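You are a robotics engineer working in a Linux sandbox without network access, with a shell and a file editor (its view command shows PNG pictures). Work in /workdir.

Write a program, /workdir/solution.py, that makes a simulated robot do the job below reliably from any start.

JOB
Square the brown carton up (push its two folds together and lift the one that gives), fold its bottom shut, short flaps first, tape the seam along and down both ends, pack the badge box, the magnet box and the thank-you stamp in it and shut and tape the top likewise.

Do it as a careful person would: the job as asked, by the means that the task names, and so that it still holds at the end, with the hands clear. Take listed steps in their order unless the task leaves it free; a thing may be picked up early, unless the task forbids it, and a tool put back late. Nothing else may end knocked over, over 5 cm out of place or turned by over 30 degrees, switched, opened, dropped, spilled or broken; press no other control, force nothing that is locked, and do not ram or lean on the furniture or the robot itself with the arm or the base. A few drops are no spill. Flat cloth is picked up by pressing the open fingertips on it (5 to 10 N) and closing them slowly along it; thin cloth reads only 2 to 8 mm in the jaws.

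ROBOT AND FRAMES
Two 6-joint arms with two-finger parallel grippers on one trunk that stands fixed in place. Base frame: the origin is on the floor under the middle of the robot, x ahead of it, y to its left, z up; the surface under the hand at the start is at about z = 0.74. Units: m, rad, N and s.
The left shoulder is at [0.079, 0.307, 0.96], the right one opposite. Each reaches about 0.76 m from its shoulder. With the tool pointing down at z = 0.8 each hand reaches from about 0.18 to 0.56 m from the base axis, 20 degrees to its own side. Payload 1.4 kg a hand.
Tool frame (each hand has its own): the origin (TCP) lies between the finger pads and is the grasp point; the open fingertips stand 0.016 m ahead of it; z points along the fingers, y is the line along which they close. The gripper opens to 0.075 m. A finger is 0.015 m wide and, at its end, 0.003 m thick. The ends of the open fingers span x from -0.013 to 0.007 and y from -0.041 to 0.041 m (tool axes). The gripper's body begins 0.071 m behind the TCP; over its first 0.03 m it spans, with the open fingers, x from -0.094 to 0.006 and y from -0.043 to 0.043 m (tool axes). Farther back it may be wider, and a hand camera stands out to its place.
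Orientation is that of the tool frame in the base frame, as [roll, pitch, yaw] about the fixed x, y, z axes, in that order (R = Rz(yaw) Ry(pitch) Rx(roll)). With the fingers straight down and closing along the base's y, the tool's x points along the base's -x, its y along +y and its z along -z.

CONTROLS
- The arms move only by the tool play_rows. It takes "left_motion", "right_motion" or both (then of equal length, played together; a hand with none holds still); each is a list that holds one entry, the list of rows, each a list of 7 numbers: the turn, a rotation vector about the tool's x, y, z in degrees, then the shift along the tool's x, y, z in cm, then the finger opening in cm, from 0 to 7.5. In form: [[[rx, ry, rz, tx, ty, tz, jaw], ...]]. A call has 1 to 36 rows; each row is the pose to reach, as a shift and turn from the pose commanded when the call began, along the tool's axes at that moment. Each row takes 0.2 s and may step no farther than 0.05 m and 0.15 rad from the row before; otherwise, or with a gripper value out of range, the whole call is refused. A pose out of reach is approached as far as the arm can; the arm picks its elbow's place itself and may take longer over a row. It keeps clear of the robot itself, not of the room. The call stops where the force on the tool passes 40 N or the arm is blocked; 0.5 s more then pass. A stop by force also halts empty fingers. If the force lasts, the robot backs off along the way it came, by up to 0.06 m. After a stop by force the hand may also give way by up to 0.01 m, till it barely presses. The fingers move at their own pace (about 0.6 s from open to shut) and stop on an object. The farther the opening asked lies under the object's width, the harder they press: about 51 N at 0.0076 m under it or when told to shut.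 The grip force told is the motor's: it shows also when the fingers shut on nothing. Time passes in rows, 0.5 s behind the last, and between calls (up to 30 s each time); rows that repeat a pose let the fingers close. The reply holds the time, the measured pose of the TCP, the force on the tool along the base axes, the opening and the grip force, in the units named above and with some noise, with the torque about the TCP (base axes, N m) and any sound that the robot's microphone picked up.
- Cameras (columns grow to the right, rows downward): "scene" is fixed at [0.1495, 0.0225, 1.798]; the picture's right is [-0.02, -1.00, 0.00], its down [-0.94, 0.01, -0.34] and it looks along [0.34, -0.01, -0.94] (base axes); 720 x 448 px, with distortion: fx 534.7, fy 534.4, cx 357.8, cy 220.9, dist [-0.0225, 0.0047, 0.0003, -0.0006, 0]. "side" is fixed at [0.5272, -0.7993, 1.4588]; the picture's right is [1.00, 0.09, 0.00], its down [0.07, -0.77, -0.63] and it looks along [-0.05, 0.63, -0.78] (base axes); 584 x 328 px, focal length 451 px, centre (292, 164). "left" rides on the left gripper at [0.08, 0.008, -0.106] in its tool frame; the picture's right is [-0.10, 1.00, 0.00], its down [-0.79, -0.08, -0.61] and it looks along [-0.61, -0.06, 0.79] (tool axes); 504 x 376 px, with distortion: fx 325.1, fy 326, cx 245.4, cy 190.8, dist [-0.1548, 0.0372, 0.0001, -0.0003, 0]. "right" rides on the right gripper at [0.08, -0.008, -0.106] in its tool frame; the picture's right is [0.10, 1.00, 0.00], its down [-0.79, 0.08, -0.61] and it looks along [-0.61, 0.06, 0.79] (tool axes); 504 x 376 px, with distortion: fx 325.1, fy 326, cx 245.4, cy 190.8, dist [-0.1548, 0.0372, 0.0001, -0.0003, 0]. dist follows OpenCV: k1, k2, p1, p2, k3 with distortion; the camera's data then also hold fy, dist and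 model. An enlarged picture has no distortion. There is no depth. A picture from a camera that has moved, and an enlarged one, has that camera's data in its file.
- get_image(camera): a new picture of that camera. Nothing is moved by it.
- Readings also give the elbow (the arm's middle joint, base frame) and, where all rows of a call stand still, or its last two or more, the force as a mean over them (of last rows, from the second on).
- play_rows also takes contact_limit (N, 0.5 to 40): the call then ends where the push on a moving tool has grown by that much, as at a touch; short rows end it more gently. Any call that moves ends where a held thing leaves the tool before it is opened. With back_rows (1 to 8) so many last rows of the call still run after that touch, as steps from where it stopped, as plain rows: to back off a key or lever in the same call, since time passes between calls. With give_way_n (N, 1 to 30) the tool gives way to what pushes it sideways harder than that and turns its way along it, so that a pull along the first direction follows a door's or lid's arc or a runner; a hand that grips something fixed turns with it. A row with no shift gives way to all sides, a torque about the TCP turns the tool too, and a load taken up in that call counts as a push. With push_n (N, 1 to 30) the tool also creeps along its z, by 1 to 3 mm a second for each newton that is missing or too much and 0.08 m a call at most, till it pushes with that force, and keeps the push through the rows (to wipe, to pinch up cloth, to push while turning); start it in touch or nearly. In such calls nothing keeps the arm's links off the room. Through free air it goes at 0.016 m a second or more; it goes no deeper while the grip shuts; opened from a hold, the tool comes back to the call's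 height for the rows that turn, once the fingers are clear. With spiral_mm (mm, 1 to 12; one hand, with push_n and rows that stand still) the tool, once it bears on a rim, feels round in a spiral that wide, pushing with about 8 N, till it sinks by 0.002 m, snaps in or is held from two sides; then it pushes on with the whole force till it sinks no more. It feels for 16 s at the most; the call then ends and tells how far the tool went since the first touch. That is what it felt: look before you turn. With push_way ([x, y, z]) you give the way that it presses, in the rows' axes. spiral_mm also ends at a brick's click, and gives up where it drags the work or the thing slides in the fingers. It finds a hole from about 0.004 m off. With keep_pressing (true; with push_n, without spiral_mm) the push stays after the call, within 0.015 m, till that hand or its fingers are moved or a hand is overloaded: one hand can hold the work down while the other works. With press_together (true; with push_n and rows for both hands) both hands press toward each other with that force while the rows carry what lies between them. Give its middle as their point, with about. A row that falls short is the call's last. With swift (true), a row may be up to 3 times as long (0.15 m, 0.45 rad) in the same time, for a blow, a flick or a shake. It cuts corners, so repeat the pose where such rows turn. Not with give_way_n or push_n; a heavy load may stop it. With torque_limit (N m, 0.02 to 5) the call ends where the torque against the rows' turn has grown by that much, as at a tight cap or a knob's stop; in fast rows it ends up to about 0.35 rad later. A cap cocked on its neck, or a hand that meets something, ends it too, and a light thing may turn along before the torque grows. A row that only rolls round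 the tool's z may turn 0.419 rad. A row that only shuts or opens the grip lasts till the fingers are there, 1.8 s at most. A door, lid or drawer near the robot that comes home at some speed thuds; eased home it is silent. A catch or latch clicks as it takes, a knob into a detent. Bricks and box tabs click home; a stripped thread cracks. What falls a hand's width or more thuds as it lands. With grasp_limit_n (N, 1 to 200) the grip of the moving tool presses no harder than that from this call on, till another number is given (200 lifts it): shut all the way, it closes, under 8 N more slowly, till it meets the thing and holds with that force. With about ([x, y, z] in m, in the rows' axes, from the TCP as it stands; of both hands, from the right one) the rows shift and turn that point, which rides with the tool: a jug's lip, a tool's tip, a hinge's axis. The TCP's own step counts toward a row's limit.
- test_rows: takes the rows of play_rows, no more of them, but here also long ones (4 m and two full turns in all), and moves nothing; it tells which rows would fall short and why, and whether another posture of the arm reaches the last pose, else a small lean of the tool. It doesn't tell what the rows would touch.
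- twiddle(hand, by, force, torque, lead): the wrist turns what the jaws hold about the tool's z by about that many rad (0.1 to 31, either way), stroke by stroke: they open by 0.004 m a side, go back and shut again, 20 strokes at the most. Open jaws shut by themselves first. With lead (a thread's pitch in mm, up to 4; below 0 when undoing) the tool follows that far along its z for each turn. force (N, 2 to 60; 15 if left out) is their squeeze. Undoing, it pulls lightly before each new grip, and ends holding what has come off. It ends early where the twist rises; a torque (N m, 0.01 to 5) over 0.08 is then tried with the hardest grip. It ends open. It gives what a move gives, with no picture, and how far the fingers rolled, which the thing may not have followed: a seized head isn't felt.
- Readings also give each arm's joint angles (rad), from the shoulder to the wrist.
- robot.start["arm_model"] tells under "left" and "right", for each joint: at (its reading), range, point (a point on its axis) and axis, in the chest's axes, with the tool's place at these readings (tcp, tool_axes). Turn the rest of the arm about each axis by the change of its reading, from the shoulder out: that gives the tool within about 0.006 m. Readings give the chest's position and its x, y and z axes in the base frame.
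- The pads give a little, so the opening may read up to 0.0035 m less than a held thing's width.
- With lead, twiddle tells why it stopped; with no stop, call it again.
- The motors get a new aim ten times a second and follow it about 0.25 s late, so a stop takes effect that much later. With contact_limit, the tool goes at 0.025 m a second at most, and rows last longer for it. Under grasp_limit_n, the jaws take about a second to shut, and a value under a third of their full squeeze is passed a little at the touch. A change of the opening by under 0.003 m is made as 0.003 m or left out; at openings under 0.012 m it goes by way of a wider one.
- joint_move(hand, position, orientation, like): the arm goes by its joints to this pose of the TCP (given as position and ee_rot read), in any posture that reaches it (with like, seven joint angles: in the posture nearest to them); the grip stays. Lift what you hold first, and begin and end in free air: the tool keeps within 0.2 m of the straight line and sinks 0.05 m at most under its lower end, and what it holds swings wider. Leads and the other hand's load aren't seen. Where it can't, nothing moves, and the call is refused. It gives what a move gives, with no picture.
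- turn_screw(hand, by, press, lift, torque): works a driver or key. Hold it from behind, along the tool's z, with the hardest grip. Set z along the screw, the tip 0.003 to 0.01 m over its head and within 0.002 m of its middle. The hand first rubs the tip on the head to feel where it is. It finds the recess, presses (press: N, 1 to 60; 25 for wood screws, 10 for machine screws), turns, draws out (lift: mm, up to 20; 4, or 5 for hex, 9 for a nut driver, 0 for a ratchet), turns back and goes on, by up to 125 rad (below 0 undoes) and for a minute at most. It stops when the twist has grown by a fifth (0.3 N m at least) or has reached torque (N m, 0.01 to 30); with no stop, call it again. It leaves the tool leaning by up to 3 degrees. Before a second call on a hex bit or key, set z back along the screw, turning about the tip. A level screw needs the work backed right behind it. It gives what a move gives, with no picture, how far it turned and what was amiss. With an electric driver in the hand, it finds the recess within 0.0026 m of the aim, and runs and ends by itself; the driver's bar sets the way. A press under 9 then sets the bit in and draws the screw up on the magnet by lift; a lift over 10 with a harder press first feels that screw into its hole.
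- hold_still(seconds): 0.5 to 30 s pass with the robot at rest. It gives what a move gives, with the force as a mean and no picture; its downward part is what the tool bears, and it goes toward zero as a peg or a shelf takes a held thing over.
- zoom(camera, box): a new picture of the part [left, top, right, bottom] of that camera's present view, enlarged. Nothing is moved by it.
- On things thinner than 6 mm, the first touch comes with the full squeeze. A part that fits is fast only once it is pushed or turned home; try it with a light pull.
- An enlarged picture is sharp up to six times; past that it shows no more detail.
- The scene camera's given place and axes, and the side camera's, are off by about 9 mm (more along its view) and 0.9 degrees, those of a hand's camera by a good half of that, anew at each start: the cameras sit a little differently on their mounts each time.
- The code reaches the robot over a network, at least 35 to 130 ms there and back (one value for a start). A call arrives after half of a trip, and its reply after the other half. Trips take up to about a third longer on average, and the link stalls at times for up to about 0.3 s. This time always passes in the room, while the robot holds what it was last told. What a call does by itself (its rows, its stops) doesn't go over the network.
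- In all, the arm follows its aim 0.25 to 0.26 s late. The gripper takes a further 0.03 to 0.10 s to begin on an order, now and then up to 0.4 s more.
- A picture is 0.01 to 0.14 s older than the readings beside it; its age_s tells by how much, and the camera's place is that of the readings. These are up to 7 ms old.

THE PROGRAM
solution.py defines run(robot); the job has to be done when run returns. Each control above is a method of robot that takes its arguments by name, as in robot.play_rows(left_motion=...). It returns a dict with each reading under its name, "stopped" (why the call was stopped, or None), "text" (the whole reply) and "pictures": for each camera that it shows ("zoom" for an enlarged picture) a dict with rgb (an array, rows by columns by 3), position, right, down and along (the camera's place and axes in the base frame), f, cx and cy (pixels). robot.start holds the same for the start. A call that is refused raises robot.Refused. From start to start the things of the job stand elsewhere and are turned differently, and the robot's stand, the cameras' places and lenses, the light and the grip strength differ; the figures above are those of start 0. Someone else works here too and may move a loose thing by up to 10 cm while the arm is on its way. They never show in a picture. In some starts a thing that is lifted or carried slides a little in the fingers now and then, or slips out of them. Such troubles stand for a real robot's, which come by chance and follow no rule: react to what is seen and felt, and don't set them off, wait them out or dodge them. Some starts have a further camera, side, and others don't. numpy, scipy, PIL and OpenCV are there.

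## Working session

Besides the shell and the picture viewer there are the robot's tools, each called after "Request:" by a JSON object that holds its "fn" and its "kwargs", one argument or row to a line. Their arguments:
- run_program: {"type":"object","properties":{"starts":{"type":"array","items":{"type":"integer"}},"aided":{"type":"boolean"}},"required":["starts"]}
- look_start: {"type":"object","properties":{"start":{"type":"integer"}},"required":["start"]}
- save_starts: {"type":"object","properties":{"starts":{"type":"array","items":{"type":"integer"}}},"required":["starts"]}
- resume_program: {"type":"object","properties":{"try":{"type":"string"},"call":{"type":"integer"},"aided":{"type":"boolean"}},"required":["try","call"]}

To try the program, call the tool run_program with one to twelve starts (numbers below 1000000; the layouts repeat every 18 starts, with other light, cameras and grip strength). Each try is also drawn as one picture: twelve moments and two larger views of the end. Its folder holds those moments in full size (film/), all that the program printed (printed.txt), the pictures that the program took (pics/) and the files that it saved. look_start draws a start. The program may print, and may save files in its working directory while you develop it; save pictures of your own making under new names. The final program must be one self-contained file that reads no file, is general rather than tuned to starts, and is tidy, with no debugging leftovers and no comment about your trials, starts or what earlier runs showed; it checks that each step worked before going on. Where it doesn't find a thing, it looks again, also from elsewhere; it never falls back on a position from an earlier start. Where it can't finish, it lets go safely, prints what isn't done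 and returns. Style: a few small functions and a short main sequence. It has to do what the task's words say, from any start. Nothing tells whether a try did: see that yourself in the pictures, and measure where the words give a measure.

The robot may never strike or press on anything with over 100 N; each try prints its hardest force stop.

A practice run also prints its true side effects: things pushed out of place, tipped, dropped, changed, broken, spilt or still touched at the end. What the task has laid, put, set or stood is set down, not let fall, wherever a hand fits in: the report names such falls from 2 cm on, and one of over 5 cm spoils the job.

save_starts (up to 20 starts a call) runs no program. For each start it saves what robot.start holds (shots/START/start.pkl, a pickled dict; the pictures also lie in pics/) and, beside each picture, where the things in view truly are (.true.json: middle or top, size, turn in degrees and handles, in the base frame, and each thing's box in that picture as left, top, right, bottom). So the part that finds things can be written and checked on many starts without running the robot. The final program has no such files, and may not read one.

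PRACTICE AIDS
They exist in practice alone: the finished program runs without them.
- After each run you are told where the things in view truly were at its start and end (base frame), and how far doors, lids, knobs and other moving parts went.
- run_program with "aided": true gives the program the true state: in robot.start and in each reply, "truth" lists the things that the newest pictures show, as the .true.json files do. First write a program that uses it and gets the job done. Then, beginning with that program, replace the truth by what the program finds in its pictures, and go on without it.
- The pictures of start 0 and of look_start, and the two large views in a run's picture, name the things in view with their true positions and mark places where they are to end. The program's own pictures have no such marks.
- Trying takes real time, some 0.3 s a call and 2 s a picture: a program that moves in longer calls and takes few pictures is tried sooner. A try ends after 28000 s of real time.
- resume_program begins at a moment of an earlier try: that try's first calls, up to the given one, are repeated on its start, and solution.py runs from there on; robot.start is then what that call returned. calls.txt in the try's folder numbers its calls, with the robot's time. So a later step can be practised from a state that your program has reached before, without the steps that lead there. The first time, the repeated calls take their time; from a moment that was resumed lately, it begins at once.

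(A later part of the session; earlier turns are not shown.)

```bash
cd /workdir && cat src/1_base.py
```

```text
"""Squares up a flat carton, folds and tapes its bottom, turns it over, packs it, and folds and tapes its top."""
from collections import namedtuple
from contextlib import suppress
from functools import partial

import cv2
import numpy as np
from scipy.spatial.transform import Rotation

X, Y, Z = np.eye(3)
ZERO = np.zeros(3)
DEG = np.pi / 180
TABLE = 0.74


class Trouble(Exception):
    """A step did not go as planned."""


def check(condition, trouble):
    if not condition:
        raise Trouble(trouble)


# ---- geometry

def turn(vector):
    return cv2.Rodrigues(np.asarray(vector, float))[0]


def turn_of(R):
    return cv2.Rodrigues(R)[0].ravel()


def norm(vector):
    return float(np.linalg.norm(vector))


def unit(vector):
    return np.asarray(vector, float) / norm(vector)


def cross(a, b):
    return np.array([a[1] * b[2] - a[2] * b[1], a[2] * b[0] - a[0] * b[2], a[0] * b[1] - a[1] * b[0]])


def heading(yaw):
    return np.array([np.cos(yaw), np.sin(yaw), 0])


def wrap(angle, period=2 * np.pi):
    return (angle + period / 2) % period - period / 2


def frame(z, y):
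    """The tool orientation that points along z and closes as nearly as it can along y."""
    z = unit(z)
    y = unit(y - z * (y @ z))
    return np.column_stack([cross(y, z), y, z])


def lean(towards, degrees):
    """Straight down, tipped towards a level direction."""
    return unit(towards) * np.sin(degrees * DEG) - Z * np.cos(degrees * DEG)


def between(a, b, share):
    return a[0] + (b[0] - a[0]) * share, a[1] @ turn(turn_of(a[1].T @ b[1]) * share)


# ---- the arms

Aim = namedtuple('Aim', 'p R jaw wrench', defaults=(None, np.zeros(6)))
TIP = np.array([0, 0, 0.016])
HAND_OUTLINE = np.array([[0.1, 0, -0.106], [-0.094, 0.043, -0.071], [-0.094, -0.043, -0.071], [0.006, 0.043, -0.071],
                         [0.006, -0.043, -0.071], [-0.044, 0.04, -0.166], [-0.044, -0.04, -0.166]])
JOINT_LOW = np.array([-2.583, -1.536, 0.035, -1.536, 0.035, -2.059])
JOINT_HIGH = np.array([3.019, 2.059, 3.054, 1.536, 3.107, 2.059])
JOINT_STIFFNESS = np.array([80, 80, 80, 10, 10, 10])
JOINT_FRICTION = np.radians([0.3, 1.3, 1.0, 1.2, 0.95, 0.85])
JOINT_FLEX = np.radians([0.03, 0.05, 0.1, 0.35, 0.6, 1.3])
# How far an arm may differ from its readings: joint zeros, joint flex, shoulder place and turn, camera place and turn.
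ARM_DOUBT = np.r_[np.radians([0.7, 1, 1, 3, 1.2, 2]), 0.5 * JOINT_FLEX, [0.008] * 3, [0.007] * 3, [0.004] * 3,
                  [0.006] * 3]
WRIST = np.array([0.044, 0, 0.1663])
FLANGE = turn(-90 * DEG * X)
UPPER_ARM, FOREARM, ELBOW_BEND = 0.264, np.hypot(0.06, 0.245), np.arctan2(0.06, 0.245)


def touch(point, R, force=ZERO, jaw=None, tip=TIP):
    """The aim that brings the tool's point tip to point and pushes with force there."""
    lever = R @ tip
    return Aim(point - lever, R, jaw, np.r_[force, cross(lever, force)])


class Arm:
    """One arm: its kinematics, how it truly deviates from them, and what it was last told."""

    def __init__(self, name, side):
        self.name, self.side = name, side
        self.mirror = np.diag([1.0, -side, 1.0])
        self.shoulder = np.array([0.06, 0.3 * side, 0.96])
        self.home = Aim(np.array([0.28, 0.38 * side, 1.06]), frame(lean(X, 25), Y))
        self.error = np.zeros(len(ARM_DOUBT))
        self.weight, self.weight_at = 0.0, ZERO
        self.lead = np.zeros(6)
        self.read = self.sent = self.aim = self.gap = None

    def chain(self, q):
        """The ideal tool pose at these joint angles, with the joints' places and axes."""
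        R = turn(q[0] * Z)
        places, axes = [ZERO, 0.02 * R[:, 0]], [Z] + [R[:, 1]] * 3
        for angle, link in zip(q[1:4], ([0, 0, UPPER_ARM], [-0.06, 0, 0.245], [0, 0, 0.074])):
            R = R @ turn(angle * Y)
            places.append(places[-1] + R @ link)
        axes.append(R[:, 0])
        R = R @ turn(q[4] * X)
        axes.append(R[:, 1])
        R = self.mirror @ R @ turn(q[5] * Y) @ FLANGE @ self.mirror
        places = np.array(places + places[-1:]) @ self.mirror + self.shoulder
        return places[-1] + R @ WRIST, R, places, -self.side * np.array(axes) @ self.mirror

    def solve(self, p, R):
        """The ideal joint angles for a tool pose, and how far the arm is from being stretched out."""
        w = self.mirror @ (p - R @ WRIST - self.shoulder)
        q1 = np.arctan2(w[1], w[0])
        M = turn(-q1 * Z) @ self.mirror @ R @ self.mirror
        q5, pitch = np.arccos(np.clip(M[1, 2], -1, 1)), (np.arctan2(M[0, 2], M[2, 2]) + 1) % (2 * np.pi) - 1
        M = (turn(pitch * Y) @ turn(q5 * X)).T @ M @ FLANGE.T
        out, up = np.hypot(w[0], w[1]) - 0.02 - 0.074 * np.sin(pitch), w[2] - 0.074 * np.cos(pitch)
        bend = np.arccos(np.clip((out ** 2 + up ** 2 - UPPER_ARM ** 2 - FOREARM ** 2) / (2 * UPPER_ARM * FOREARM), -1, 1))
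        q2 = np.arctan2(out, up) - np.arctan2(FOREARM * np.sin(bend), UPPER_ARM + FOREARM * np.cos(bend))
        q3 = bend + ELBOW_BEND
        q = np.array([q1, q2, q3, pitch - q2 - q3, q5, np.arctan2(M[0, 2], M[0, 0])])
        return q, UPPER_ARM + FOREARM - np.hypot(out, up)

    def torques(self, q, wrench):
        """Joint torques from the arm's own weight, and those that carry its load and push with wrench."""
        p, R, places, axes = self.chain(q)
        centres = np.array([ZERO, (places[1] + places[2]) / 2, (places[2] + places[3]) / 2, (places[3] + places[4]) / 2,
                            places[4] + 0.02 * R[:, 2], p + R @ [-0.03, 0, -0.09]])
        weights = 9.81 * np.array([[0], [1.2], [1.0], [0.45], [0.4], [0.7]])
        levers = np.cumsum((weights * centres)[::-1], 0)[::-1] - np.cumsum(weights[::-1], 0)[::-1] * places
        force = wrench[:3] + self.weight * Z
        moment = wrench[3:] + cross(R @ self.weight_at, self.weight * Z)
        return (axes * np.cross(levers, -Z)).sum(1), (axes * (np.cross(p - places, force) + moment)).sum(1)

    def slack(self, q, wrench, error):
        """How far the links stand from the motors' angles."""
        own, work = self.torques(q, wrench)
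        return error[:6] + (JOINT_FLEX + error[6:12]) * (own - work)

    def actual(self, q, wrench, error):
        """The true tool pose at these motor angles."""
        p, R = self.chain(q + self.slack(q, wrench, error))[:2]
        tilt = turn(error[15:18])
        return self.shoulder + error[12:15] + tilt @ (p - self.shoulder), tilt @ R

    def motors(self, aim):
        """The motor angles that truly reach an aim, and the room left to the arm's limits."""
        tilt = turn(-self.error[15:18])
        q, reach = self.solve(self.shoulder + tilt @ (aim.p - self.shoulder - self.error[12:15]), tilt @ aim.R)
        q = q - self.slack(q, aim.wrench, self.error)
        return q, min((q - JOINT_LOW).min(), (JOINT_HIGH - q).min(), 20 * reach)

    def ease(self, aims, above=0.0):
        """How comfortably these aims can be reached, clear of the table and the robot's platform."""
        rooms = []
        for aim in aims:
            q, room = self.motors(aim)
            p, R = self.command(q, aim.wrench)
            asked, meant = p + HAND_OUTLINE @ R.T, aim.p + HAND_OUTLINE @ aim.R.T
            rooms += [room, 8 * np.maximum(asked[:, 0] - 0.175, asked[:, 2] - 0.87).min(),
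                      8 * (meant[:, 2].min() - TABLE - above)]
        return min(rooms)

    def easiest(self, plans, enough=0.15, least=-np.inf, above=0.0):
        """The first of these lists of aims that is easy enough, or else the easiest; None if all are too hard."""
        best = None
        for plan in plans:
            ease = self.ease(plan, above)
            if ease > least:
                best, least = plan, ease
            if ease >= enough:
                break
        return best

    def pose(self):
        return self.actual(self.read, self.aim.wrench, self.error)

    def point(self, tip=TIP):
        p, R = self.pose()
        return p + R @ tip

    def command(self, q, wrench):
        """The pose to ask for, so that the soft, sticky joints come to q and push with wrench."""
        q = q + self.lead + self.torques(q, wrench)[1] / JOINT_STIFFNESS
        return self.chain(np.clip(q, JOINT_LOW + 0.005, JOINT_HIGH - 0.005))[:2]

    def rows_to(self, aim, step, swing):
        joints = np.abs(self.motors(aim)[0] - self.motors(self.aim)[0]).max()
        angle = norm(turn_of(self.aim.R.T @ aim.R))
        return int(np.ceil(max(norm(aim.p - self.aim.p) / step, angle / swing, joints / 0.2)))

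    def track(self, aim, count, by_joints):
        """The rows that lead to an aim, each a little ahead of the joints' friction."""
        start, aim = self.aim, aim._replace(jaw=self.aim.jaw if aim.jaw is None else aim.jaw)
        first = previous = self.motors(start)[0]
        last, rows = self.motors(aim)[0], []
        for share in np.arange(1, count + 1) / count:
            wrench = start.wrench + (aim.wrench - start.wrench) * share
            q, room = self.motors(Aim(*between(start, aim, share), None, wrench))
            if by_joints or room < -0.05 or np.abs(q - previous).max() > 0.6:
                q = first + (last - first) * share
            self.lead = np.clip(self.lead + 6 * (q - previous), np.minimum(self.lead, -JOINT_FRICTION),
                                np.maximum(self.lead, JOINT_FRICTION))
            rows.append((*self.command(q, wrench), aim.jaw))
            previous = q
        self.aim = aim
        return rows

    def nudge(self):
        """Rows that take out what the joints' friction has left of the way to the aim."""
        q = self.motors(self.aim)[0]
        miss = q - self.read
        pull = self.lead + miss
        lead = np.where((pull * miss > 0) & (np.abs(pull) > 0.7 * JOINT_FRICTION), pull,
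                        0.9 * JOINT_FRICTION * np.sign(miss))
        self.lead = np.where(np.abs(miss) > 0.12 * JOINT_FRICTION, lead, self.lead)
        return [(*self.command(q, self.aim.wrench), self.aim.jaw)] * 2

    def forget_aim(self):
        """Takes the place where the arm stands as its aim."""
        self.sent, self.lead = self.chain(self.read)[:2], np.zeros(6)
        self.aim = Aim(*self.actual(self.read, np.zeros(6), self.error), self.aim.jaw if self.aim else self.gap)


class Rig:
    """The robot's two arms and its cameras, and what is known of the things on the table."""

    def __init__(self, robot):
        self.robot = robot
        self.left, self.right = self.arms = Arm('left', 1), Arm('right', -1)
        self.scene_error = np.zeros(6)
        self.table_colour, self.heard, self.places = {}, [], {}
        self.upright, self.flaps, self.packed = False, [0, 0, 0, 0], []
        self.scene = View(robot.start['pictures']['scene'])
        self.take_in(robot.start)
        for arm in self.arms:
            arm.forget_aim()

    def take_in(self, reply):
        for arm in self.arms:
            R = Rotation.from_euler('xyz', reply[arm.name + '_ee_rot']).as_matrix()
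            joints = np.array(reply[arm.name + '_joint angles'])[[0, 1, 3, 4, 5, 6]]
            solved = arm.solve(np.array(reply[arm.name + '_position']), R)[0]
            arm.read = solved if np.abs(solved - joints).max() < 0.006 else joints
            arm.gap = reply[arm.name + '_finger_gap']
        self.heard.append(str(reply.get('heard', '')))

    def send(self, plan, **options):
        """Plays rows of (position, orientation, jaw) for each arm in plan."""
        rows, last = {arm: [] for arm in plan}, {arm: arm.sent for arm in plan}
        for goals in zip(*plan.values()):
            count = 1 + int(max(max(norm(goal[0] - last[arm][0]) / 0.048, norm(turn_of(last[arm][1].T @ goal[1])) / 0.145)
                                for arm, goal in zip(plan, goals)))
            for arm, goal in zip(plan, goals):
                rows[arm] += [(*between(last[arm], goal, (i + 1) / count), goal[2]) for i in range(count)]
                last[arm] = goal
        total = len(next(iter(rows.values())))
        for part in np.array_split(np.arange(total), -(-total // 36)):
            motions = {}
            for arm in plan:
                p0, R0 = arm.sent
                motions[arm.name + '_motion'] = [[
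                    np.r_[turn_of(R0.T @ R) / DEG, 100 * R0.T @ (p - p0), np.clip(100 * jaw, 0, 7.5)].tolist()
                    for p, R, jaw in rows[arm][part[0]:part[-1] + 1]]]
                arm.sent = rows[arm][part[-1]][:2]
            reply = self.robot.play_rows(**motions, **options)
            self.take_in(reply)
            stop = reply['stopped'] or next((key for key in reply if 'out of reach' in key), None)
            if stop:
                for arm in plan:
                    arm.forget_aim()
                    with suppress(self.robot.Refused):
                        self.swing(arm, arm.aim)
                raise Trouble(stop)

    def move(self, legs, step=0.03, swing=0.1, rows=1, hold=1, by_joints=False):
        """Moves through legs, each a dict that gives some arms their next aim."""
        plan = {arm: [] for leg in legs for arm in leg}
        for leg in legs:
            count = max(rows, *(arm.rows_to(aim, step, swing) for arm, aim in leg.items()))
            for arm in plan:
                plan[arm] += arm.track(leg.get(arm, arm.aim), count, by_joints)
        self.send({arm: rows + rows[-1:] * hold for arm, rows in plan.items()})

    def go(self, arm, *aims, **pace):
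        self.move([{arm: aim} for aim in aims], **pace)

    def travel(self, *legs, hold=0):
        self.move(legs, step=0.045, swing=0.14, hold=hold, by_joints=True)

    def swing(self, arm, aim):
        """Lets the robot find its own way through free air; this also renews what the arm was last told."""
        q, arm.lead = arm.motors(aim)[0], np.zeros(6)
        p, R = arm.command(q, aim.wrench)
        reply = self.robot.joint_move(hand=arm.name, position=p.tolist(), like=np.insert(q, 2, 0).tolist(),
                                      orientation=Rotation.from_matrix(R).as_euler('xyz').tolist())
        arm.sent, arm.aim = (p, R), aim._replace(jaw=arm.aim.jaw)
        self.take_in(reply)

    def withdraw(self):
        """Stops pushing, and lifts both hands clear of whatever they were at."""
        poses = {arm: arm.pose() for arm in self.arms}
        for back, height in ((0, 0), (0.02, 0), (0.02, 0.98)):
            with suppress(Trouble):
                self.move([{arm: Aim(p - back * R[:, 2] + max(back, height - p[2]) * Z, R)
                            for arm, (p, R) in poses.items()}], rows=3)

    def shift(self, shifts, **pace):
        """Moves arms by so much from their aims, pushing no more."""
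        self.move([{arm: Aim(arm.aim.p + by, arm.aim.R) for arm, by in shifts.items()}], **{'hold': 0, **pace})

    def grip(self, arms, jaw, rows=3, **options):
        for arm in arms:
            arm.aim = arm.aim._replace(jaw=jaw)
        self.send({arm: [(*arm.sent, jaw)] * rows for arm in arms}, **options)

    def settle(self, arms, tolerance=0.002):
        for _ in range(2):
            plan = {arm: arm.nudge() for arm in arms if norm(arm.pose()[0] - arm.aim.p) > tolerance}
            if plan:
                self.send(plan)

    def rest(self):
        """Brings the hands up and aside, out of the scene camera's way."""
        leg = {arm: arm.home for arm in self.arms if norm(arm.aim.p - arm.home.p) > 0.01}
        if leg:
            self.travel(leg)

    def look(self, arm):
        """A picture from a hand's camera."""
        view = View(self.robot.get_image(camera=arm.name)['pictures'][arm.name], self.table_colour.get(arm.name))
        self.table_colour[arm.name] = view.table
        view.ride_on(arm)
        return view

    def overview(self, point=None, size=0.5):
        """A picture from the scene camera, enlarged around point if one is given."""
        if point is None:
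            picture = self.robot.get_image(camera='scene')['pictures']['scene']
        else:
            middle, half = self.scene.project(point), self.scene.K[0, 0] * size / 2 / norm(point - self.scene.p)
            box = np.clip([middle - half, middle + half], 0, self.scene.warm.shape[::-1]).ravel()
            picture = self.robot.zoom(camera='scene', box=[int(edge) for edge in box])['pictures']['zoom']
        view = View(picture, self.scene.table)
        view.p, view.R = view.placed(self.scene_error)
        return view
```

```bash
cd /workdir && cat src/2_see.py src/3_look.py
```

```text
# ---- seeing

CORNERS = np.array([[i, j, k] for i in (-1, 1) for j in (-1, 1) for k in (-1, 1)]) / 2
EDGES = np.array([(a, a | b) for a in range(8) for b in (1, 2, 4) if not a & b])
SCENE_DOUBT = np.r_[[0.01] * 3, [0.012] * 3]


def ramp(value, low, high):
    return np.clip((value - low) / (high - low), 0, 1).astype(np.float32)


class View:
    """A picture without distortion, its camera's pose, and its colours relative to the table's."""

    def __init__(self, picture, table=None):
        self.K = np.array([[picture['f'], 0, picture['cx']], [0, picture.get('fy', picture['f']), picture['cy']],
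                           [0, 0, 1]])
        rgb = np.ascontiguousarray(picture['rgb'])
        if picture.get('dist') is not None:
            rgb = cv2.undistort(rgb, self.K, np.array(picture['dist'], float))
        u, _, v = np.linalg.svd(np.column_stack([picture['right'], picture['down'], picture['along']]))
        self.p, self.R = self.given = np.array(picture['position'], float), u @ v
        self.arm = None
        image = cv2.GaussianBlur(rgb.astype(np.float32), (0, 0), 0.8) + 4
        self.light = image.mean(2)
        warm = np.log(image[..., 0] / image[..., 2])
        green = np.log(image[..., 1] / np.sqrt(image[..., 0] * image[..., 2]))
        if table is None:
            plain = (self.light > 50) & (np.abs(green) < 0.1) & (warm > -0.6)
            plain &= warm < np.percentile(warm[plain], 3) + 0.09
            table = np.median(warm[plain]), np.median(green[plain])
        self.table, self.warm, self.green = table, warm - table[0], green - table[1]

    def mask(self, colour):
        """How well each pixel fits a colour, from 0 to 1."""
        warm, green = self.warm, self.green
        if colour == 'table':
            return ramp(warm, 0.15, 0.09) * ramp(warm, -0.25, -0.15) * ramp(np.abs(green), 0.11, 0.08)
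        if colour == 'brown':
            return ramp(warm, 0.42, 0.56) * ramp(np.abs(green), 0.25, 0.18)
        if colour == 'pink':
            return ramp(green, -0.1, -0.18)
        if colour == 'teal':
            return ramp(green, 0.09, 0.16) * ramp(warm, 0.15, 0)
        return np.maximum(self.mask('brown'), self.mask('teal'))

    def ride_on(self, arm):
        p, R = arm.chain(arm.read)[:2]
        self.arm, self.q, self.wrench = arm, arm.read, arm.aim.wrench
        self.mount = R.T @ (self.given[0] - p), R.T @ self.given[1]
        self.p, self.R = self.placed(arm.error)

    def placed(self, error):
        """The camera's true pose if the scene camera, or the arm it rides on, has this error."""
        if self.arm is None:
            return self.given[0] + error[:3], turn(error[3:]) @ self.given[1]
        p, R = self.arm.actual(self.q, self.wrench, error)
        return p + R @ (self.mount[0] + error[18:21]), R @ turn(error[21:]) @ self.mount[1]

    def project(self, points, pose=None):
        p, R = pose or (self.p, self.R)
        ahead = (points - p) @ R
        return ahead[..., :2] / np.maximum(ahead[..., 2:], 0.01) * self.K[[0, 1], [0, 1]] + self.K[:2, 2]


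def sample(image, pixels):
    pixels = pixels.astype(np.float32)
    return cv2.remap(image, pixels[..., 0], pixels[..., 1], cv2.INTER_LINEAR, borderValue=0)


def cuboid(centre, R, size):
    return centre + (CORNERS * size) @ R.T


def paint(shape, corners):
    """A mask of the boxes whose corners lie at these pixels."""
    mask = np.zeros(shape, np.uint8)
    for box in corners:
        cv2.fillConvexPoly(mask, cv2.convexHull(np.clip(box * 16, -2e6, 2e6).astype(np.int32)), 1, shift=4)
    return mask


def search(view, shape, colour, near, span, yaws, cell=0.003):
    """Slides the outline of shape(x, y, yaw) over a top view; returns the best score (2 at most) and its x, y, yaw."""
    boxes = shape(near[0], near[1], 0)
    level = (boxes[..., 2].max() + TABLE) / 2
    half = int((np.linalg.norm(boxes[..., :2] - near[:2], axis=2).max() + boxes[..., 2].max() - TABLE) / cell) + 6
    steps = np.arange(-half - int(span / cell), half + int(span / cell) + 1) * cell
    grid = np.dstack([*np.meshgrid(near[0] + steps, near[1] + steps), np.full((len(steps),) * 2, level)])
    pixels = view.project(grid)
    table = sample(view.mask('table'), pixels)
    thing = cv2.morphologyEx(sample(view.mask(colour), pixels), cv2.MORPH_CLOSE, np.ones((13, 13))) * (1 - table)
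    best = -np.inf, None
    for yaw in yaws:
        rays = shape(near[0], near[1], yaw) - view.p
        flat = view.p[:2] + rays[..., :2] * (level - view.p[2]) / rays[..., 2:]
        inside = paint((2 * half + 1,) * 2, (flat - near[:2]) / cell + half)
        ring = cv2.dilate(inside, np.ones((9, 9), np.uint8)) - inside
        template = (inside / inside.sum() - ring / ring.sum()).astype(np.float32)
        _, score, _, at = cv2.minMaxLoc(cv2.matchTemplate(thing - table, template, cv2.TM_CCORR))
        if score > best[0]:
            best = score, np.r_[near[:2] + steps[np.array(at) + half], yaw]
    return best


def outline(view, boxes, pose, gap):
    """Points on the boxes' outline in the picture: which they are, their pixels and their outward normals."""
    corners = view.project(boxes, pose)
    height, width = view.warm.shape
    covered = paint((2 * height, 2 * width), 2 * corners + 0.5)
    counts = np.ceil(np.linalg.norm(boxes[:, EDGES[:, 0]] - boxes[:, EDGES[:, 1]], axis=2) / gap - 0.6).astype(int).ravel()
    edge = np.repeat(np.arange(counts.size), counts)
    share = (np.arange(edge.size) - np.repeat(np.cumsum(counts) - counts, counts) + 0.5) / counts[edge]
    box, (start, end) = edge // 12, EDGES[edge % 12].T
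    pixels = view.project(on_edges(boxes, box, start, end, share), pose)
    normals = (corners[box, end] - corners[box, start])[:, ::-1] * [1, -1]
    normals /= np.linalg.norm(normals, axis=1)[:, None] + 1e-9
    normals *= np.sign(((pixels - corners[box].mean(1)) * normals).sum(1))[:, None]
    keep = np.einsum('nkc,nc->nk', corners[box] - pixels[:, None], normals).max(1) < 0.05
    keep &= (pixels > 3).all(1) & (pixels < [width - 4, height - 4]).all(1)
    for distance in (1, 4):
        beyond = np.round(2 * (pixels + distance * normals) + 0.5).astype(int)
        keep &= covered[np.clip(beyond[:, 1], 0, 2 * height - 1), np.clip(beyond[:, 0], 0, 2 * width - 1)] == 0
    return [part[keep] for part in (box, start, end, share)], pixels[keep], normals[keep]


def on_edges(boxes, box, start, end, share):
    return boxes[box, start] + share[:, None] * (boxes[box, end] - boxes[box, start])


def find_edges(thing, table, pixels, normals, reach):
    """Where the thing gives way to bare table, along each normal; and whether it does."""
    steps = np.arange(-int(reach) - 5, int(reach) + 6.0)
    inner, outer = (sample(mask, pixels[:, None] + steps[:, None] * normals[:, None]) for mask in (thing, table))
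    inner, outer = (np.lib.stride_tricks.sliding_window_view(line, 11, 1) for line in (inner, outer))
    score = np.minimum(inner[..., :4].mean(2), outer[..., 7:].mean(2))
    best, each = np.argmax(score - 0.15 * np.abs(steps[5:-5]) / reach, 1), np.arange(len(pixels))
    offsets = steps[5:-5][best] + (inner - outer)[each, best].sum(1) / 2
    return pixels + offsets[:, None] * normals, score[each, best] > 0.5


Fit = namedtuple('Fit', 'x doubt seen matched')


def fit(views, shape, colour, guess, doubt, reaches=(0.02, 0.012, 0.006, 0.004, 0.003), poses=None, gap=0.007):
    """Fits the boxes shape(*x) to the outline in the views; with poses(x), all of x but three moves the cameras."""
    guess, doubt, count = np.array(guess, float), np.array(doubt, float), 3 if poses else len(guess)
    poses = poses or (lambda x: [(view.p, view.R) for view in views])
    masks, x = [(view.mask(colour), view.mask('table')) for view in views], guess
    for reach in reaches:
        boxes, edges, total = shape(*x[:count]), [], 0
        for view, mask, pose in zip(views, masks, poses(x)):
            scale = norm(boxes.mean((0, 1)) - pose[0]) / view.K[0, 0]
            which, pixels, normals = outline(view, boxes, pose, gap)
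            found, good = find_edges(*mask, pixels, normals, max(3, reach / scale)) if len(pixels) else (pixels, [])
            edges.append(([part[good] for part in which], found[good], scale * normals[good]))
            total += len(pixels)

        def misses(x):
            boxes = shape(*x[:count])
            return np.concatenate([((view.project(on_edges(boxes, *which), pose) - found) * normals).sum(1)
                                   for view, pose, (which, found, normals) in zip(views, poses(x), edges)])

        miss, change = misses(x), np.zeros(len(x))
        slopes = np.column_stack([(misses(x + 1e-3 * step) - miss) / 1e-3 for step in np.diag(doubt)])
        for spread in np.geomspace(reach, reach / 4, 5):
            weights = 1 / (1 + ((miss + slopes @ change) / spread) ** 2) ** 2 / max(reach / 3, 0.002) ** 2
            certainty = slopes.T @ (weights[:, None] * slopes) + np.eye(len(x))
            change = np.linalg.solve(certainty, -slopes.T @ (weights * miss) - (x - guess) / doubt)
        x = x + change * doubt
    good = int((np.abs(miss + slopes @ change) < 0.002).sum())
    return Fit(x, doubt * np.sqrt(np.diag(np.linalg.inv(certainty))), good / max(total, 1), good / max(len(miss), 1))


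# ---- the shapes of the things

LENGTH, WIDTH, FLAP, CARD = 0.22, 0.15, 0.075, 0.0035
LONG_WALL, SHORT_WALL = 0.101, 0.094
STRAIGHT = (0, 0, 0, 0)
FLAT = 2 * DEG
Item = namedtuple('Item', 'name colour size')
MAGNET = Item('magnet box', 'teal', (0.085, 0.045, 0.035))
BADGE = Item('badge box', 'pink', (0.075, 0.05, 0.03))
STAMP = Item('thank-you stamp', 'brown', (0.06, 0.04, 0.025))
ITEMS = MAGNET, BADGE, STAMP


def carton(centre, R, corner=90 * DEG, lower=STRAIGHT, upper=STRAIGHT):
    """Walls and flaps as boxes. R's columns run along, across and up it; flaps go by walls +x, -x, +y, -y."""
    across, boxes = heading(corner), []
    walls = ((LENGTH / 2 * X, across, cross(across, Z), WIDTH, SHORT_WALL),
             (-LENGTH / 2 * X, across, cross(Z, across), WIDTH, SHORT_WALL),
             (WIDTH / 2 * across, X, Y, LENGTH, LONG_WALL), (-WIDTH / 2 * across, X, -Y, LENGTH, LONG_WALL))
    for (middle, along, out, width, height), *folds in zip(walls, lower, upper):
        middle = middle + CARD / 2 * out
        boxes.append(cuboid(middle, np.column_stack([along, out, Z]), (width, CARD, height)))
        for end, fold in zip((-Z, Z), folds):
            flap = end * np.cos(fold) - out * np.sin(fold)
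            boxes.append(cuboid(middle + end * height / 2 + 0.038 * flap,
                                np.column_stack([along, cross(flap, along), flap]), (width - 0.007, CARD, FLAP)))
    return centre + np.array(boxes) @ R.T


def lying_carton(x, y, yaw, corner=FLAT):
    """The carton on its long wall; yaw points from its bottom to its top."""
    up = heading(yaw)
    centre = np.array([x, y, TABLE + CARD + WIDTH / 2 * np.sin(corner)])
    return carton(centre, np.column_stack([cross(up, Z), Z, up]), corner)


def item_shape(item):
    return lambda x, y, yaw: cuboid([x, y, TABLE + item.size[2] / 2], turn(yaw * Z), item.size)[None]


# ---- finding things, and finding out how the arms and cameras are off

CAMERA = np.array([0.08, 0, -0.106])
GAZE = frame([-0.42, 0, 0.91], Y)
MIDDLE = np.array([0.4, -0.1, TABLE])


def gaze(target, eye, roll):
    """The aim that has the hand's camera at eye and target in its picture, above the fingers."""
    towards = unit(target - eye)
    R = turn(roll * DEG * towards) @ frame(towards, cross(Z, towards + 0.3 * X)) @ GAZE.T
    return Aim(eye - R @ CAMERA, R)


def survey_aims(arm, target, count=9):
    """Safe poses that show target, as different from each other as the joints allow."""
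    random, aims, joints = np.random.default_rng(0), [], []
    for _ in range(1500):
        eye = np.array([random.uniform(0.15, 0.45), arm.side * random.uniform(-0.15, 0.35), random.uniform(0.95, 1.15)])
        aim = gaze(target, eye, random.uniform(-150, 150))
        hand = aim.p + np.vstack([HAND_OUTLINE, TIP]) @ aim.R.T
        if hand[:, 0].max() < 0.5 and hand[:, 2].min() > 0.87 and (arm.side * hand[:, 1]).min() > -0.17 \
                and aim.p[0] > 0.22 and norm((aim.p - arm.shoulder)[:2]) > 0.2 and arm.ease([aim]) > 0.1:
            aims.append(aim)
            joints.append(arm.motors(aim)[0] * [1, 1, 1, 1, 2, 1])
    joints = np.array(joints)
    distances = np.array([norm(aim.p - target) for aim in aims])
    chosen = [int(np.argmin(distances))]
    while len(chosen) < count:
        apart = np.linalg.norm(joints[:, None] - joints[chosen], axis=2).min(1)
        chosen.append(int(np.argmax(apart / distances)))
    return [aims[i] for i in sorted(chosen, key=lambda i: joints[i][5])]


def spot(view, shape, colour, near, span, yaws, least=1.15):
    """The x, y and yaw of a thing within span of near, or None if the view does not show it."""
    score, place = search(view, shape, colour, near, span, yaws)
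    if score < least:
        return None
    found = fit([view], shape, colour, place, [0.01, 0.01, 0.15], (0.012, 0.008, 0.005, 0.003), gap=0.005)
    return found.x if found.seen > 0.3 else None


def views_around(rig, arm):
    """The scene camera's view, and then views from a hand's camera over its side of the table."""
    rig.rest()
    yield rig.overview()
    for x, y in ((0.4, 0.4), (0.35, 0.1), (0.6, 0.2), (0.45, 0.6), (0.22, 0.1), (0.55, -0.1)):
        target = np.array([x, arm.side * y, TABLE])
        eye = np.array([0.25, arm.side * (0.12 + 0.6 * y), 1.18])
        rig.travel({arm: arm.easiest([gaze(target, eye, roll)] for roll in (0, 30, -30))[0]}, hold=1)
        yield rig.look(arm)


def find(rig, arm, name, spotter):
    """Looks for a thing, from one place after the other."""
    for view in views_around(rig, arm):
        place = spotter(view)
        if place is not None:
            return place
    raise Trouble(f'the {name} is nowhere to be seen')


def slot_darkness(view, x, y, yaw):
    """How dark the slots between the upper flaps are, if the flat carton lies this way round."""
    along, across = np.meshgrid(np.r_[-0.115:-0.06:0.005, 0.06:0.115:0.005], np.arange(-0.012, 0.012, 0.001))
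    up = heading(yaw)
    points = [x, y, TABLE + 0.01] + along[..., None] * up + (0.035 + across[..., None]) * cross(Z, up)
    light = sample(view.light, view.project(points)) + 1
    return np.median(1 - light.min(0) / np.median(light, 0))


def spot_flat(view):
    place = spot(view, lying_carton, 'brown', MIDDLE, 0.35, np.arange(-90, 90, 5) * DEG, least=1.0)
    if place is None:
        return None
    yaw = max((place[2], wrap(place[2] + np.pi)), key=lambda yaw: slot_darkness(view, *place[:2], yaw))
    return np.r_[place[:2], yaw]


def find_flat(rig):
    """The flat carton's x, y and yaw, and an enlarged view of it."""
    place = find(rig, rig.right, 'carton', spot_flat)
    rig.rest()
    view = rig.overview(on_table(place), 0.55)
    return fit([view], lying_carton, 'brown', place, [0.02, 0.02, 0.1]).x, view


def on_table(place, height=0.0):
    return np.array([place[0], place[1], TABLE + height])


def survey(rig, arm, target):
    views = []
    for aim in survey_aims(arm, target):
        try:
            rig.swing(arm, aim)
        except rig.robot.Refused:
            continue
        rig.go(arm, aim, hold=0)
        views.append(rig.look(arm))
    rig.swing(arm, arm.home)
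    return views


def calibrate(rig):
    """Looks at the flat carton from many sides and works out how the arms and cameras differ from their readings."""
    for arm in rig.arms:
        rig.swing(arm, arm.home)
    place, view = find_flat(rig)
    views = [view] + survey(rig, rig.left, on_table(place)) + survey(rig, rig.right, on_table(place))
    later = fit([rig.overview(on_table(place), 0.55)], lying_carton, 'brown', place, [0.02, 0.02, 0.1])
    check(later.seen > 0.4 and norm((later.x - place) * [1, 1, 0.2]) < 0.002, 'the carton moved while it was measured')

    def errors(x):
        return dict(zip((None, rig.left, rig.right), np.split(x[3:], [6, 6 + len(ARM_DOUBT)])))

    found = fit(views, lying_carton, 'brown', np.r_[place, np.zeros(6 + 2 * len(ARM_DOUBT))],
                np.r_[0.03, 0.03, 0.1, SCENE_DOUBT, ARM_DOUBT, ARM_DOUBT],
                (0.05, 0.04, 0.03, 0.02, 0.012, 0.006, 0.004, 0.003),
                lambda x: [view.placed(errors(x)[view.arm]) for view in views])
    note('cal', found, views=views, poses=[view.placed(errors(found.x)[view.arm]) for view in views])  #dev
    check(found.matched > 0.6 and found.seen > 0.3, 'the cameras do not agree on where the carton is')
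    rig.scene_error, rig.left.error, rig.right.error = errors(found.x).values()
    rig.places['carton'] = found.x[:3]
    for arm in rig.arms:
        rig.swing(arm, arm.home)
```

```bash
cd /workdir && cat src/4_items.py src/5_square.py src/6_stand.py src/7_fold.py
```

```text
# ---- the three things to pack

OPEN = 0.075
GENTLE = 15
ASIDE = 0.3


def spot_item(item, view, near=np.array([0.45, 0.15]), span=0.35):
    return spot(view, item_shape(item), item.colour, near, span, np.arange(-90, 90, 10) * DEG, least=1.3)


def grasps(item, place, ways):
    """For each lean, sideways lean and twist in ways: a pose to look from, and the grasp of an item."""
    for forward, sideways, twist in ways:
        for yaw in sorted((place[2], place[2] + np.pi), key=lambda yaw: -np.cos(yaw)):
            along = heading(yaw + twist * DEG)
            R = turn(sideways * DEG * along) @ frame(lean(along, forward), cross(Z, along))
            p = on_table(place, max(0.023 + 0.0004 * abs(sideways), item.size[2] - 0.005))
            yield [Aim(p - R @ [-0.025, 0, 0.1], R, OPEN), Aim(p, R)]


def plan_grasp(rig, item, upright, place):
    """The arm and its aims for taking an item: squarely with the left hand if it can, else in any way that holds."""
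    ways = [(forward, 0, 0) for forward in ((0,) if upright else (0, 10, 20, 30, -10))]
    plan = rig.left.easiest(grasps(item, place, ways), 0.1, 0.04, above=0.04)
    if plan:
        return rig.left, plan
    twists = (0, 20, -20, 90) if item.size[0] < 0.065 else (0, 20, -20)
    ways = sorted(((forward, sideways, twist) for forward in range(0, 60, 10) for sideways in (0, 15, -15)
                   for twist in twists), key=lambda way: way[0] + 2 * abs(way[1]) + 2 * abs(wrap(way[2], 90)))
    for least in (0.05, -0.02):
        for arm in rig.arms:
            plan = arm.easiest(grasps(item, place, ways), 0.1, least, above=0.005)
            if plan:
                return arm, plan
    raise Trouble(f'the {item.name} is out of reach')


def reach_for(rig, name, searcher, spotter, planner):
    """Brings open fingers round a thing, looking at it from close by first; returns the arm and where the thing lies."""
    place = rig.places.pop(name, None)
    for _ in range(5):
        place = find(rig, searcher, name, spotter) if place is None else place
        arm, (above, grasp) = planner(place)
        rig.travel({**{other: other.home for other in rig.arms}, arm: above}, hold=1)
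        expected, place = place, spotter(rig.look(arm), place, 0.13)
        note('item', name, place)  #dev
        if place is not None and norm((place - expected)[:2]) < 0.02 and abs(wrap(place[2] - expected[2], np.pi)) < 0.15:
            R = turn(wrap(place[2] - expected[2], np.pi) * Z)
            grasp = Aim(on_table(place) + R @ (grasp.p - on_table(expected)), R @ grasp.R, OPEN)
            rig.go(arm, grasp._replace(p=grasp.p + 0.04 * Z), grasp, step=0.02)
            return arm, place
    raise Trouble(f'the {name} could not be taken')


def take(rig, item, upright=False):
    """Takes an item; returns the arm that holds it and where it lies."""
    arm, place = reach_for(rig, item.name, rig.left, partial(spot_item, item), partial(plan_grasp, rig, item, upright))
    rig.grip([arm], 0, rows=5, grasp_limit_n=GENTLE)
    check(0.018 < arm.gap < 0.07, f'the {item.name} is not in the fingers')
    return arm, place


def let_go(rig, arm, jaw):
    rig.grip([arm], jaw, grasp_limit_n=200)
    rig.shift({arm: 0.08 * Z})


def free_spots(rig):
    """Places with room for an item, those well to the left first."""
    others = [rig.places[item.name][:2] for item in ITEMS if item.name in rig.places]
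    x, y, yaw = rig.places['carton']
    spots = [np.array([x, y]) for y in (0.325, 0.37, 0.25, 0.18, 0.11, 0.04, -0.02) for x in np.arange(0.28, 0.53, 0.02)]
    return [spot for spot in spots if all(norm(spot - other) > 0.098 for other in others)
            and (np.abs((spot - [x, y]) @ turn(yaw * Z)[:2, :2]) > [0.185, 0.24]).any()]


def set_aside(rig, item, arm, place):
    """Sets the item in the hand down as far out of the carton's way as the arm can."""
    held, yaw = arm.aim, wrap(place[2], np.pi)
    down, = arm.easiest(([Aim(on_table(spot, held.p[2] - TABLE + 0.002), turn(by * Z) @ held.R)]
                         for spot in free_spots(rig) for by in (-yaw, np.pi - yaw, -yaw / 2)), 0.05, above=0.005)
    rig.go(arm, Aim(held.p + 0.045 * Z, held.R), Aim(down.p + 0.045 * Z, down.R), swing=0.14, hold=0)
    check(arm.gap > 0.018, f'the {item.name} slipped from the fingers')
    rig.go(arm, down, step=0.012)
    let_go(rig, arm, OPEN)
    rig.places[item.name] = np.r_[down.p[:2], yaw + turn_of(down.R @ held.R.T)[2]]


def clear_table(rig):
    """Makes room for the carton."""
    rig.rest()
    view = rig.overview()
    for item in ITEMS:
        place = spot_item(item, view)
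        rig.places[item.name] = find(rig, rig.left, item.name, partial(spot_item, item)) if place is None else place
    for item in sorted(ITEMS, key=lambda item: norm(rig.places[item.name][:2] - [0.3, ASIDE])):
        for _ in range(3):
            x, y, _ = rig.places[item.name]
            if y < ASIDE or not 0.27 < x < 0.53:
                set_aside(rig, item, *take(rig, item))


# ---- squaring the carton up

FLAT_PLACE = np.array([0.385, -0.07, 0.0])


def centre_flat(rig):
    """Slides the flat carton between the arms with a fingertip of each, its bottom towards the robot."""
    for _ in range(9):
        place = find_flat(rig)[0]
        note('flat', place)  #dev
        if (np.abs(place - FLAT_PLACE) < [0.018, 0.025, 5 * DEG]).all():
            rig.places['carton'] = place
            return
        swing = np.clip(-place[2], -40 * DEG, 40 * DEG)
        goal = on_table(FLAT_PLACE) - 0.045 * X * (abs(place[2]) > 35 * DEG)

        def fingers(share, height, force=0):
            middle = on_table(place) + (goal - on_table(place)) * share + height * Z
            across = cross(Z, heading(swing * (share - 0.5)))
            push = force * (0.4 * (share > 0) * unit(goal - on_table(place)) - Z)
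            return {arm: touch(middle + 0.105 * arm.side * across, frame(lean(X - arm.side * Y, 20), Y), push, 0)
                    for arm in rig.arms}

        rig.travel(fingers(0, 0.09))
        rig.move([fingers(0, 0.014), fingers(0, 0.008, 3.5)], step=0.02, rows=2)
        rig.move([fingers(share, 0.008, 3.5) for share in (0.25, 0.5, 0.75, 1)], step=0.015, hold=2)
        rig.move([fingers(1, 0.08)], hold=0)
    raise Trouble('the flat carton could not be brought between the arms')



def find_lying(rig, corner):
    """The x, y and yaw of the carton on its side, and the angle of its corners."""
    x, y, yaw = rig.places['carton'][:3]
    rig.rest()
    view = rig.overview(np.array([x, y, TABLE + 0.06]), 0.62)
    fits = []
    for angle in {corner, *np.radians([2, 35, 65, 90, 110])}:
        place = search(view, lambda *place: lying_carton(*place, angle), 'brown', np.array([x, y]), 0.14,
                       yaw + np.arange(-30, 31, 5) * DEG)[1]
        fits.append(fit([view], lying_carton, 'brown', np.r_[place, angle], [0.02, 0.02, 0.1, 0.2]))
    best = max(fits, key=lambda found: found.seen)
    note('lying', best.x, best.seen, sorted(round(f.seen, 2) for f in fits))  #dev
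    check(best.seen > 0.4, 'the carton does not lie as it should')
    rig.places['carton'] = best.x[:3]
    return best.x


def bend_corners(rig, place):
    """Pushes the two folds together, lifts the right one and bends the corners as far as they go."""
    *_, yaw, corner = place
    up, left = heading(yaw), cross(Z, heading(yaw))
    pivot = on_table(place, CARD) + (WIDTH / 2 * np.cos(corner) - LENGTH / 2) * left
    level = np.zeros(2)

    def fingers(angle, force, gap=0.0, above=0.0, down=(0, 0)):
        wall_angle = min(angle, 106 * DEG)
        wall, floor = turn(-wall_angle * up) @ -left, turn((angle - wall_angle) * up) @ left
        upright = np.clip(angle - 0.35, 0, 1)
        tips = np.outer(level + above, Z) + pivot + [
            (LENGTH + 0.001 + 0.004 * upright + gap) * floor + 0.006 * upright * wall,
            (WIDTH + 0.001 - 0.013 * upright) * wall - (0.004 * upright + gap) * left - 0.009 * Z]
        push = force * unit(tips[1] - tips[0])
        return {rig.left: touch(tips[0], frame(lean(-left, 45) + 0.3 * upright * up, left),
                                push - down[0] * Z, 0, TIP - 0.0025 * Y),
                rig.right: touch(tips[1], frame(lean(left, 4 + 4 * upright) + 0.15 * upright * up, left),
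                                 -push - down[1] * Z, 0, TIP + 0.0025 * Y)}

    rig.travel(fingers(corner, 0, 0.03, 0.1))
    rig.move([fingers(corner, 0, 0.015, 0.015)], step=0.02)
    if corner > 15 * DEG:
        rig.move([fingers(corner, 0, 0.012, 0.003), fingers(corner, 0, 0.002)], step=0.005)
    else:
        rig.move([fingers(FLAT, 0, 0.012, 0.003), fingers(FLAT, 0, 0.012, -0.002, (3, 3))], rows=2, hold=2)
        level += [arm.pose()[0][2] - arm.aim.p[2] - 0.002 for arm in rig.arms]
        note('level', level)  #dev
        rig.move([fingers(FLAT, 0, 0.01, 0, (2, 0)), fingers(FLAT, 1, 0.002, 0, (2, 0)), fingers(FLAT, 7, down=(2.5, 0))],
                 rows=3, hold=2)
        rig.move([fingers(8 * DEG, 10, down=(2.5, -0.7)), fingers(9 * DEG, 18, down=(2.5, -0.7))], rows=3, hold=2)
        span = norm(rig.left.point() - rig.right.point())
        rig.move([fingers(16 * DEG, 18, down=(2, 0)), fingers(30 * DEG, 14, down=(1, 0))], step=0.008)
        note('span', span - norm(rig.left.point() - rig.right.point()))  #dev
        if span - norm(rig.left.point() - rig.right.point()) < 0.005:
            rig.move([fingers(corner, 8), fingers(corner, 0, 0.01)], step=0.01)
            raise Trouble('the folds did not give')
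    rig.move([fingers(angle * DEG, np.interp(angle, [35, 50, 70, 105], [9, 6, 4, 2]))
              for angle in range(42, 147, 8) if angle * DEG > corner + 0.05], step=0.012, hold=5)
    rig.move([fingers(angle * DEG, 1.5) for angle in range(138, 105, -8)]
             + [fingers(95 * DEG, 0), fingers(80 * DEG, 0, 0.015)], step=0.012, hold=0)
    rig.shift({arm: 0.04 * arm.side * left + 0.04 * Z for arm in rig.arms})


def square(rig):
    """Opens the carton, and bends its corners past square until they spring back to just that."""
    place = find_lying(rig, FLAT)
    for _ in range(4):
        if place[3] < 85 * DEG:
            bend_corners(rig, place)
            place = find_lying(rig, 85 * DEG)
    check(place[3] > 75 * DEG, 'the carton does not stay square')


# ---- standing the carton up and moving it

WORK_PLACES = {False: np.array([0.357, -0.032, 17 * DEG]), True: np.array([0.382, -0.04, 19.5 * DEG])}
SAG = 12 * DEG
SQUEEZE = 6


class Box:
    """The standing carton: the middle of its rim, and its directions along and across the seam."""

    def __init__(self, place, rim, flaps=STRAIGHT):
        self.place, self.flaps = place, flaps
        self.c, self.u, self.v = np.array([place[0], place[1], rim]), heading(place[2]), heading(place[2] + np.pi / 2)

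    def at(self, u, v, z):
        return self.c + u * self.u + v * self.v + z * Z


def rim_height(upright):
    return TABLE + LONG_WALL + (CARD if upright else FLAP + 0.0005)


def standing_carton(upright):
    """The carton on its closed bottom, or else on its top flaps, which may sway."""
    def shape(x, y, yaw, corner=90 * DEG, sway=0.0, *flaps):
        height = rim_height(upright) - LONG_WALL / 2 - (not upright) * FLAP * (1 - np.cos(sway))
        return carton(np.array([x, y, height]), turn(yaw * Z), corner,
                      np.full(4, 90 * DEG) if upright else (0, 0, sway, -sway), flaps or STRAIGHT)
    return shape


def find_box(rig):
    """Measures the standing carton."""
    shape, (x, y, yaw), flaps = standing_carton(rig.upright), rig.places['carton'], np.radians(rig.flaps)
    rig.rest()
    view = rig.overview(np.array([x, y, TABLE + 0.1]), 0.55)
    place = search(view, lambda *place: shape(*place, 90 * DEG, 0, *flaps), 'brown', np.array([x, y]), 0.13,
                   yaw + np.arange(-32, 33, 4) * DEG)[1]
    found = fit([view], shape, 'brown', np.r_[place, 90 * DEG, 0, flaps], [0.02, 0.02, 0.1, 0.1, 0.05] + [0.1] * 4)
    note('box', found.x, found.seen, found.matched)  #dev
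    check(found.seen > 0.25 and found.matched > 0.6, 'the carton does not stand as it should')
    rig.places['carton'] = found.x[:3]
    return Box(found.x[:3], rim_height(rig.upright), found.x[5:])


def follow_box(rig, box):
    """Measures the shut carton again while the hands are on it."""
    guess = np.r_[box.c[:2], box.place[2], 90 * DEG, 0, np.radians([95, 95, 90, 90])]
    found = fit([rig.overview(box.c, 0.5)], standing_carton(rig.upright), 'brown', guess,
                [0.015, 0.012, 0.04, 0.03, 0.1] + [0.01] * 4, (0.035, 0.025, 0.015, 0.008, 0.004, 0.003))
    note('box', found.x, found.seen, found.matched)  #dev
    return Box(found.x[:3], box.c[2]) if found.seen > 0.22 and found.matched > 0.8 else box


def stand(rig):
    """Tips the carton up onto its top flaps by a bottom flap, and turns it lengthwise."""
    arm, place, goal = rig.right, find_lying(rig, 90 * DEG), WORK_PLACES[False]
    held = np.array([-LONG_WALL / 2 - 0.058, 0, (WIDTH + CARD) / 2])
    foot = np.array([LONG_WALL / 2 + FLAP, 0, -WIDTH / 2 - CARD])
    start = on_table(place) + turn(place[2] * Z) @ held

    def standing(sag=0.0, lift=0.0):
        R = turn(goal[2] * Z) @ turn(sag * X)
        hinge = Box(goal, rim_height(False)).at(0, -(WIDTH + CARD) / 2, lift)
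        return Aim(hinge + 0.058 * R[:, 2], R @ frame(lean(X, 22), Y))

    def tipped(share):
        yaw, pitch = place[2] + (goal[2] - 90 * DEG - place[2]) * share ** 1.5, (28 + 62 * share) * DEG
        height = (turn(pitch * Y) @ (held - foot))[2] + min(0.022, 0.1 * share)
        return Aim(on_table(start + (standing(SAG).p - start) * [share ** 2, share, 0], height),
                   turn(yaw * Z) @ turn((pitch + SAG * share) * Y) @ frame(heading(22 * DEG), -Z))

    pinch = Aim(on_table(start, 0.18) + 0.008 * heading(place[2]), tipped(0).R, OPEN)
    before = pinch._replace(p=pinch.p - 0.055 * pinch.R[:, 2] * [1, 1, 0])
    rig.travel({arm: before._replace(p=before.p + 0.12 * Z)})
    rig.go(arm, before, pinch, step=0.02)
    rig.grip([arm], 0)
    check(arm.gap > 0.001, 'the flap is not in the fingers')
    rig.go(arm, *map(tipped, np.linspace(0, 1, 13)[1:]), standing(SAG, 0.022), step=0.015, swing=0.07, hold=0)
    rig.go(arm, standing(SAG, 0.004), standing(), step=0.006, swing=0.05)
    rig.grip([arm], 0.03)
    rig.shift({arm: 0.05 * Z})
    rig.places['carton'] = goal


def carry(rig, poses):
    """Squeezes the long walls between the sides of the shut fingertips, about which the carton can swing.

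    Each pose on the way gives the x, y, yaw and height of the point between the hands, and their lean forwards."""
    def hands(pose, force=0.0, gap=0.0, up=0.0):
        v, leg = heading(pose[2] + np.pi / 2), {}
        for arm in rig.arms:
            side = arm.side * v
            point = on_table(pose, pose[3] + up) + (WIDTH / 2 + CARD + 0.002 + gap) * side
            leg[arm] = touch(point, turn(-pose[4] * DEG * v) @ frame(lean(-side, 36), v), -force * side, 0)
        return leg

    first, last = poses[0], poses[-1]
    rig.travel(hands(first, 0, 0.07, 0.04))
    rig.move([hands(first, 0, 0.03), hands(first, 0, 0.008)], step=0.02)
    rig.settle(rig.arms)
    rig.move([hands(first, 2), hands(first, SQUEEZE)], rows=3)
    try:
        check(abs(norm(rig.left.point() - rig.right.point()) - WIDTH - 0.01) < 0.014, 'the carton is not between the hands')
        rig.move([hands(pose, SQUEEZE) for pose in poses[1:]], step=0.008, swing=0.07, hold=2)
    finally:
        rig.move([hands(last, 2), hands(last, 0, 0.005)], rows=2, hold=0)
    rig.move([hands(last, 0, 0.03), hands(last, 0, 0.07, 0.04)], hold=0)
    rig.places['carton'] = np.array(last[:3])


def bring_to_work_place(rig, slack=1.0):
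    """Slides the standing carton to where both arms can work on it."""
    goal, height = WORK_PLACES[rig.upright], rim_height(rig.upright) - TABLE - 0.03
    for left in range(4, -1, -1):
        box = find_box(rig)
        if (np.abs(box.place - goal) < slack * np.array([0.01, 0.01, 2.5 * DEG]) * (1 + 0.5 * (left < 2))).all():
            return box
        check(left, 'the carton could not be brought to its place')
        carry(rig, [(*place, height, 25) for place in np.linspace(box.place, goal, 3)])


# ---- folding the flaps

def fold_short_flaps(rig):
    """Bends both short flaps in and pinches them against their walls, so that they stay down."""
    box = bring_to_work_place(rig)

    def hands(inward, height, torque=0.0, jaw=0.055):
        """The inner fingertips, so far in from the short walls and above the rim."""
        tip, leg = np.interp(height, [-0.026, 0.055, 0.095], [24, 35, 47]), {}
        for arm in rig.arms:
            out, side = arm.side * box.u, arm.side * box.v
            point = box.c + (0.1375 - inward) * out + (height - 0.003) * Z + 0.002 * side
            push = -torque / (inward ** 2 + height ** 2) * (height * out + inward * Z)
            leg[arm] = touch(point, frame(lean(-side, tip), cross(side, Z)), push, jaw)
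        return leg

    path = [hands(-0.003, 0.055), hands(0.02, 0.052, 0.24), hands(0.035, 0.04, 0.33), hands(0.04, 0.02, 0.33),
            hands(0.04, 0, 0.33), hands(0.036, -0.026, 0.33), hands(0.044, -0.026, 0.17)]
    rig.travel(hands(-0.025, 0.095))
    rig.move([hands(-0.025, 0.055)])
    rig.move(path, step=0.01)
    for jaw in (0.013, 0.055) * 2:
        with suppress(Trouble):
            rig.grip(rig.arms, jaw, rows=4)
    rig.move([hands(0.036, 0.03), hands(0.02, 0.095)], hold=0)
    rig.flaps[:2] = 95, 95


def crease_long_flap(rig, box, arm, other):
    """Presses a long flap flat with one hand, while the other, open, backs the opposite wall."""
    side, edge = arm.side * box.v, TIP - 0.009 * X
    hinge, brace = box.c + WIDTH / 2 * side, box.c - (WIDTH / 2 + CARD) * side - 0.01 * Z

    def normal(angle):
        return side * np.cos(angle * DEG) + Z * np.sin(angle * DEG)

    def hands(angle, torque=0.0, off=0.0, up=0.0):
        push = -torque / 0.058 * normal(angle - 8)
        point = hinge + 0.061 * normal(angle + 90) + (0.005 + off) * normal(angle) + up * Z
        return {arm: touch(point, frame(lean(-side, 18) + 0.3 * box.u, cross(side, Z)), push, 0, edge),
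                other: touch(brace - off * side + up * Z, frame(lean(side, 50), cross(Z, side)), -(push @ side) * side,
                             OPEN, edge)}

    rig.travel(hands(0, 0, 0.035, 0.04))
    rig.move([hands(0, 0, 0.025), hands(0, 0, 0.008)], step=0.02, hold=0)
    angle, torque = 0, 0.35
    for _ in range(14):
        goal, before = min(max(angle, 0) + 18, 92), angle
        rig.move([hands(goal, torque)], step=0.008, rows=2)
        lever = arm.point(edge) - hinge - (other.point(edge) - brace) @ side * side
        angle = (np.arctan2(-lever @ side, lever[2]) + 0.005 / norm(lever)) / DEG
        note('long', round(goal), round(torque, 2), round(angle), round(1000 * norm(lever - lever @ box.u * box.u)))  #dev
        if angle > 88 or angle > 80 and angle < before + 1.5 and torque > 0.6:
            break
        torque = np.clip(torque + 0.015 * (goal - angle) + 0.05 * (goal == 92), 0.3, 0.9)
    rig.move([hands(min(angle, 70), 0.2, 0.002), hands(min(angle, 45), 0, 0.006), hands(min(angle, 25), 0, 0.025)],
             step=0.02, hold=0)
    check(78 < angle < 104, 'a long flap did not fold')


def fold_long_flaps(rig):
    """Creases both long flaps, so that they stay bent in far enough for one hand to press them shut."""
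    for flap, arm, other, slack in ((2, rig.left, rig.right, 1), (3, rig.right, rig.left, 1.6)):
        crease_long_flap(rig, bring_to_work_place(rig, slack), arm, other)
        rig.flaps[flap] = 45
```

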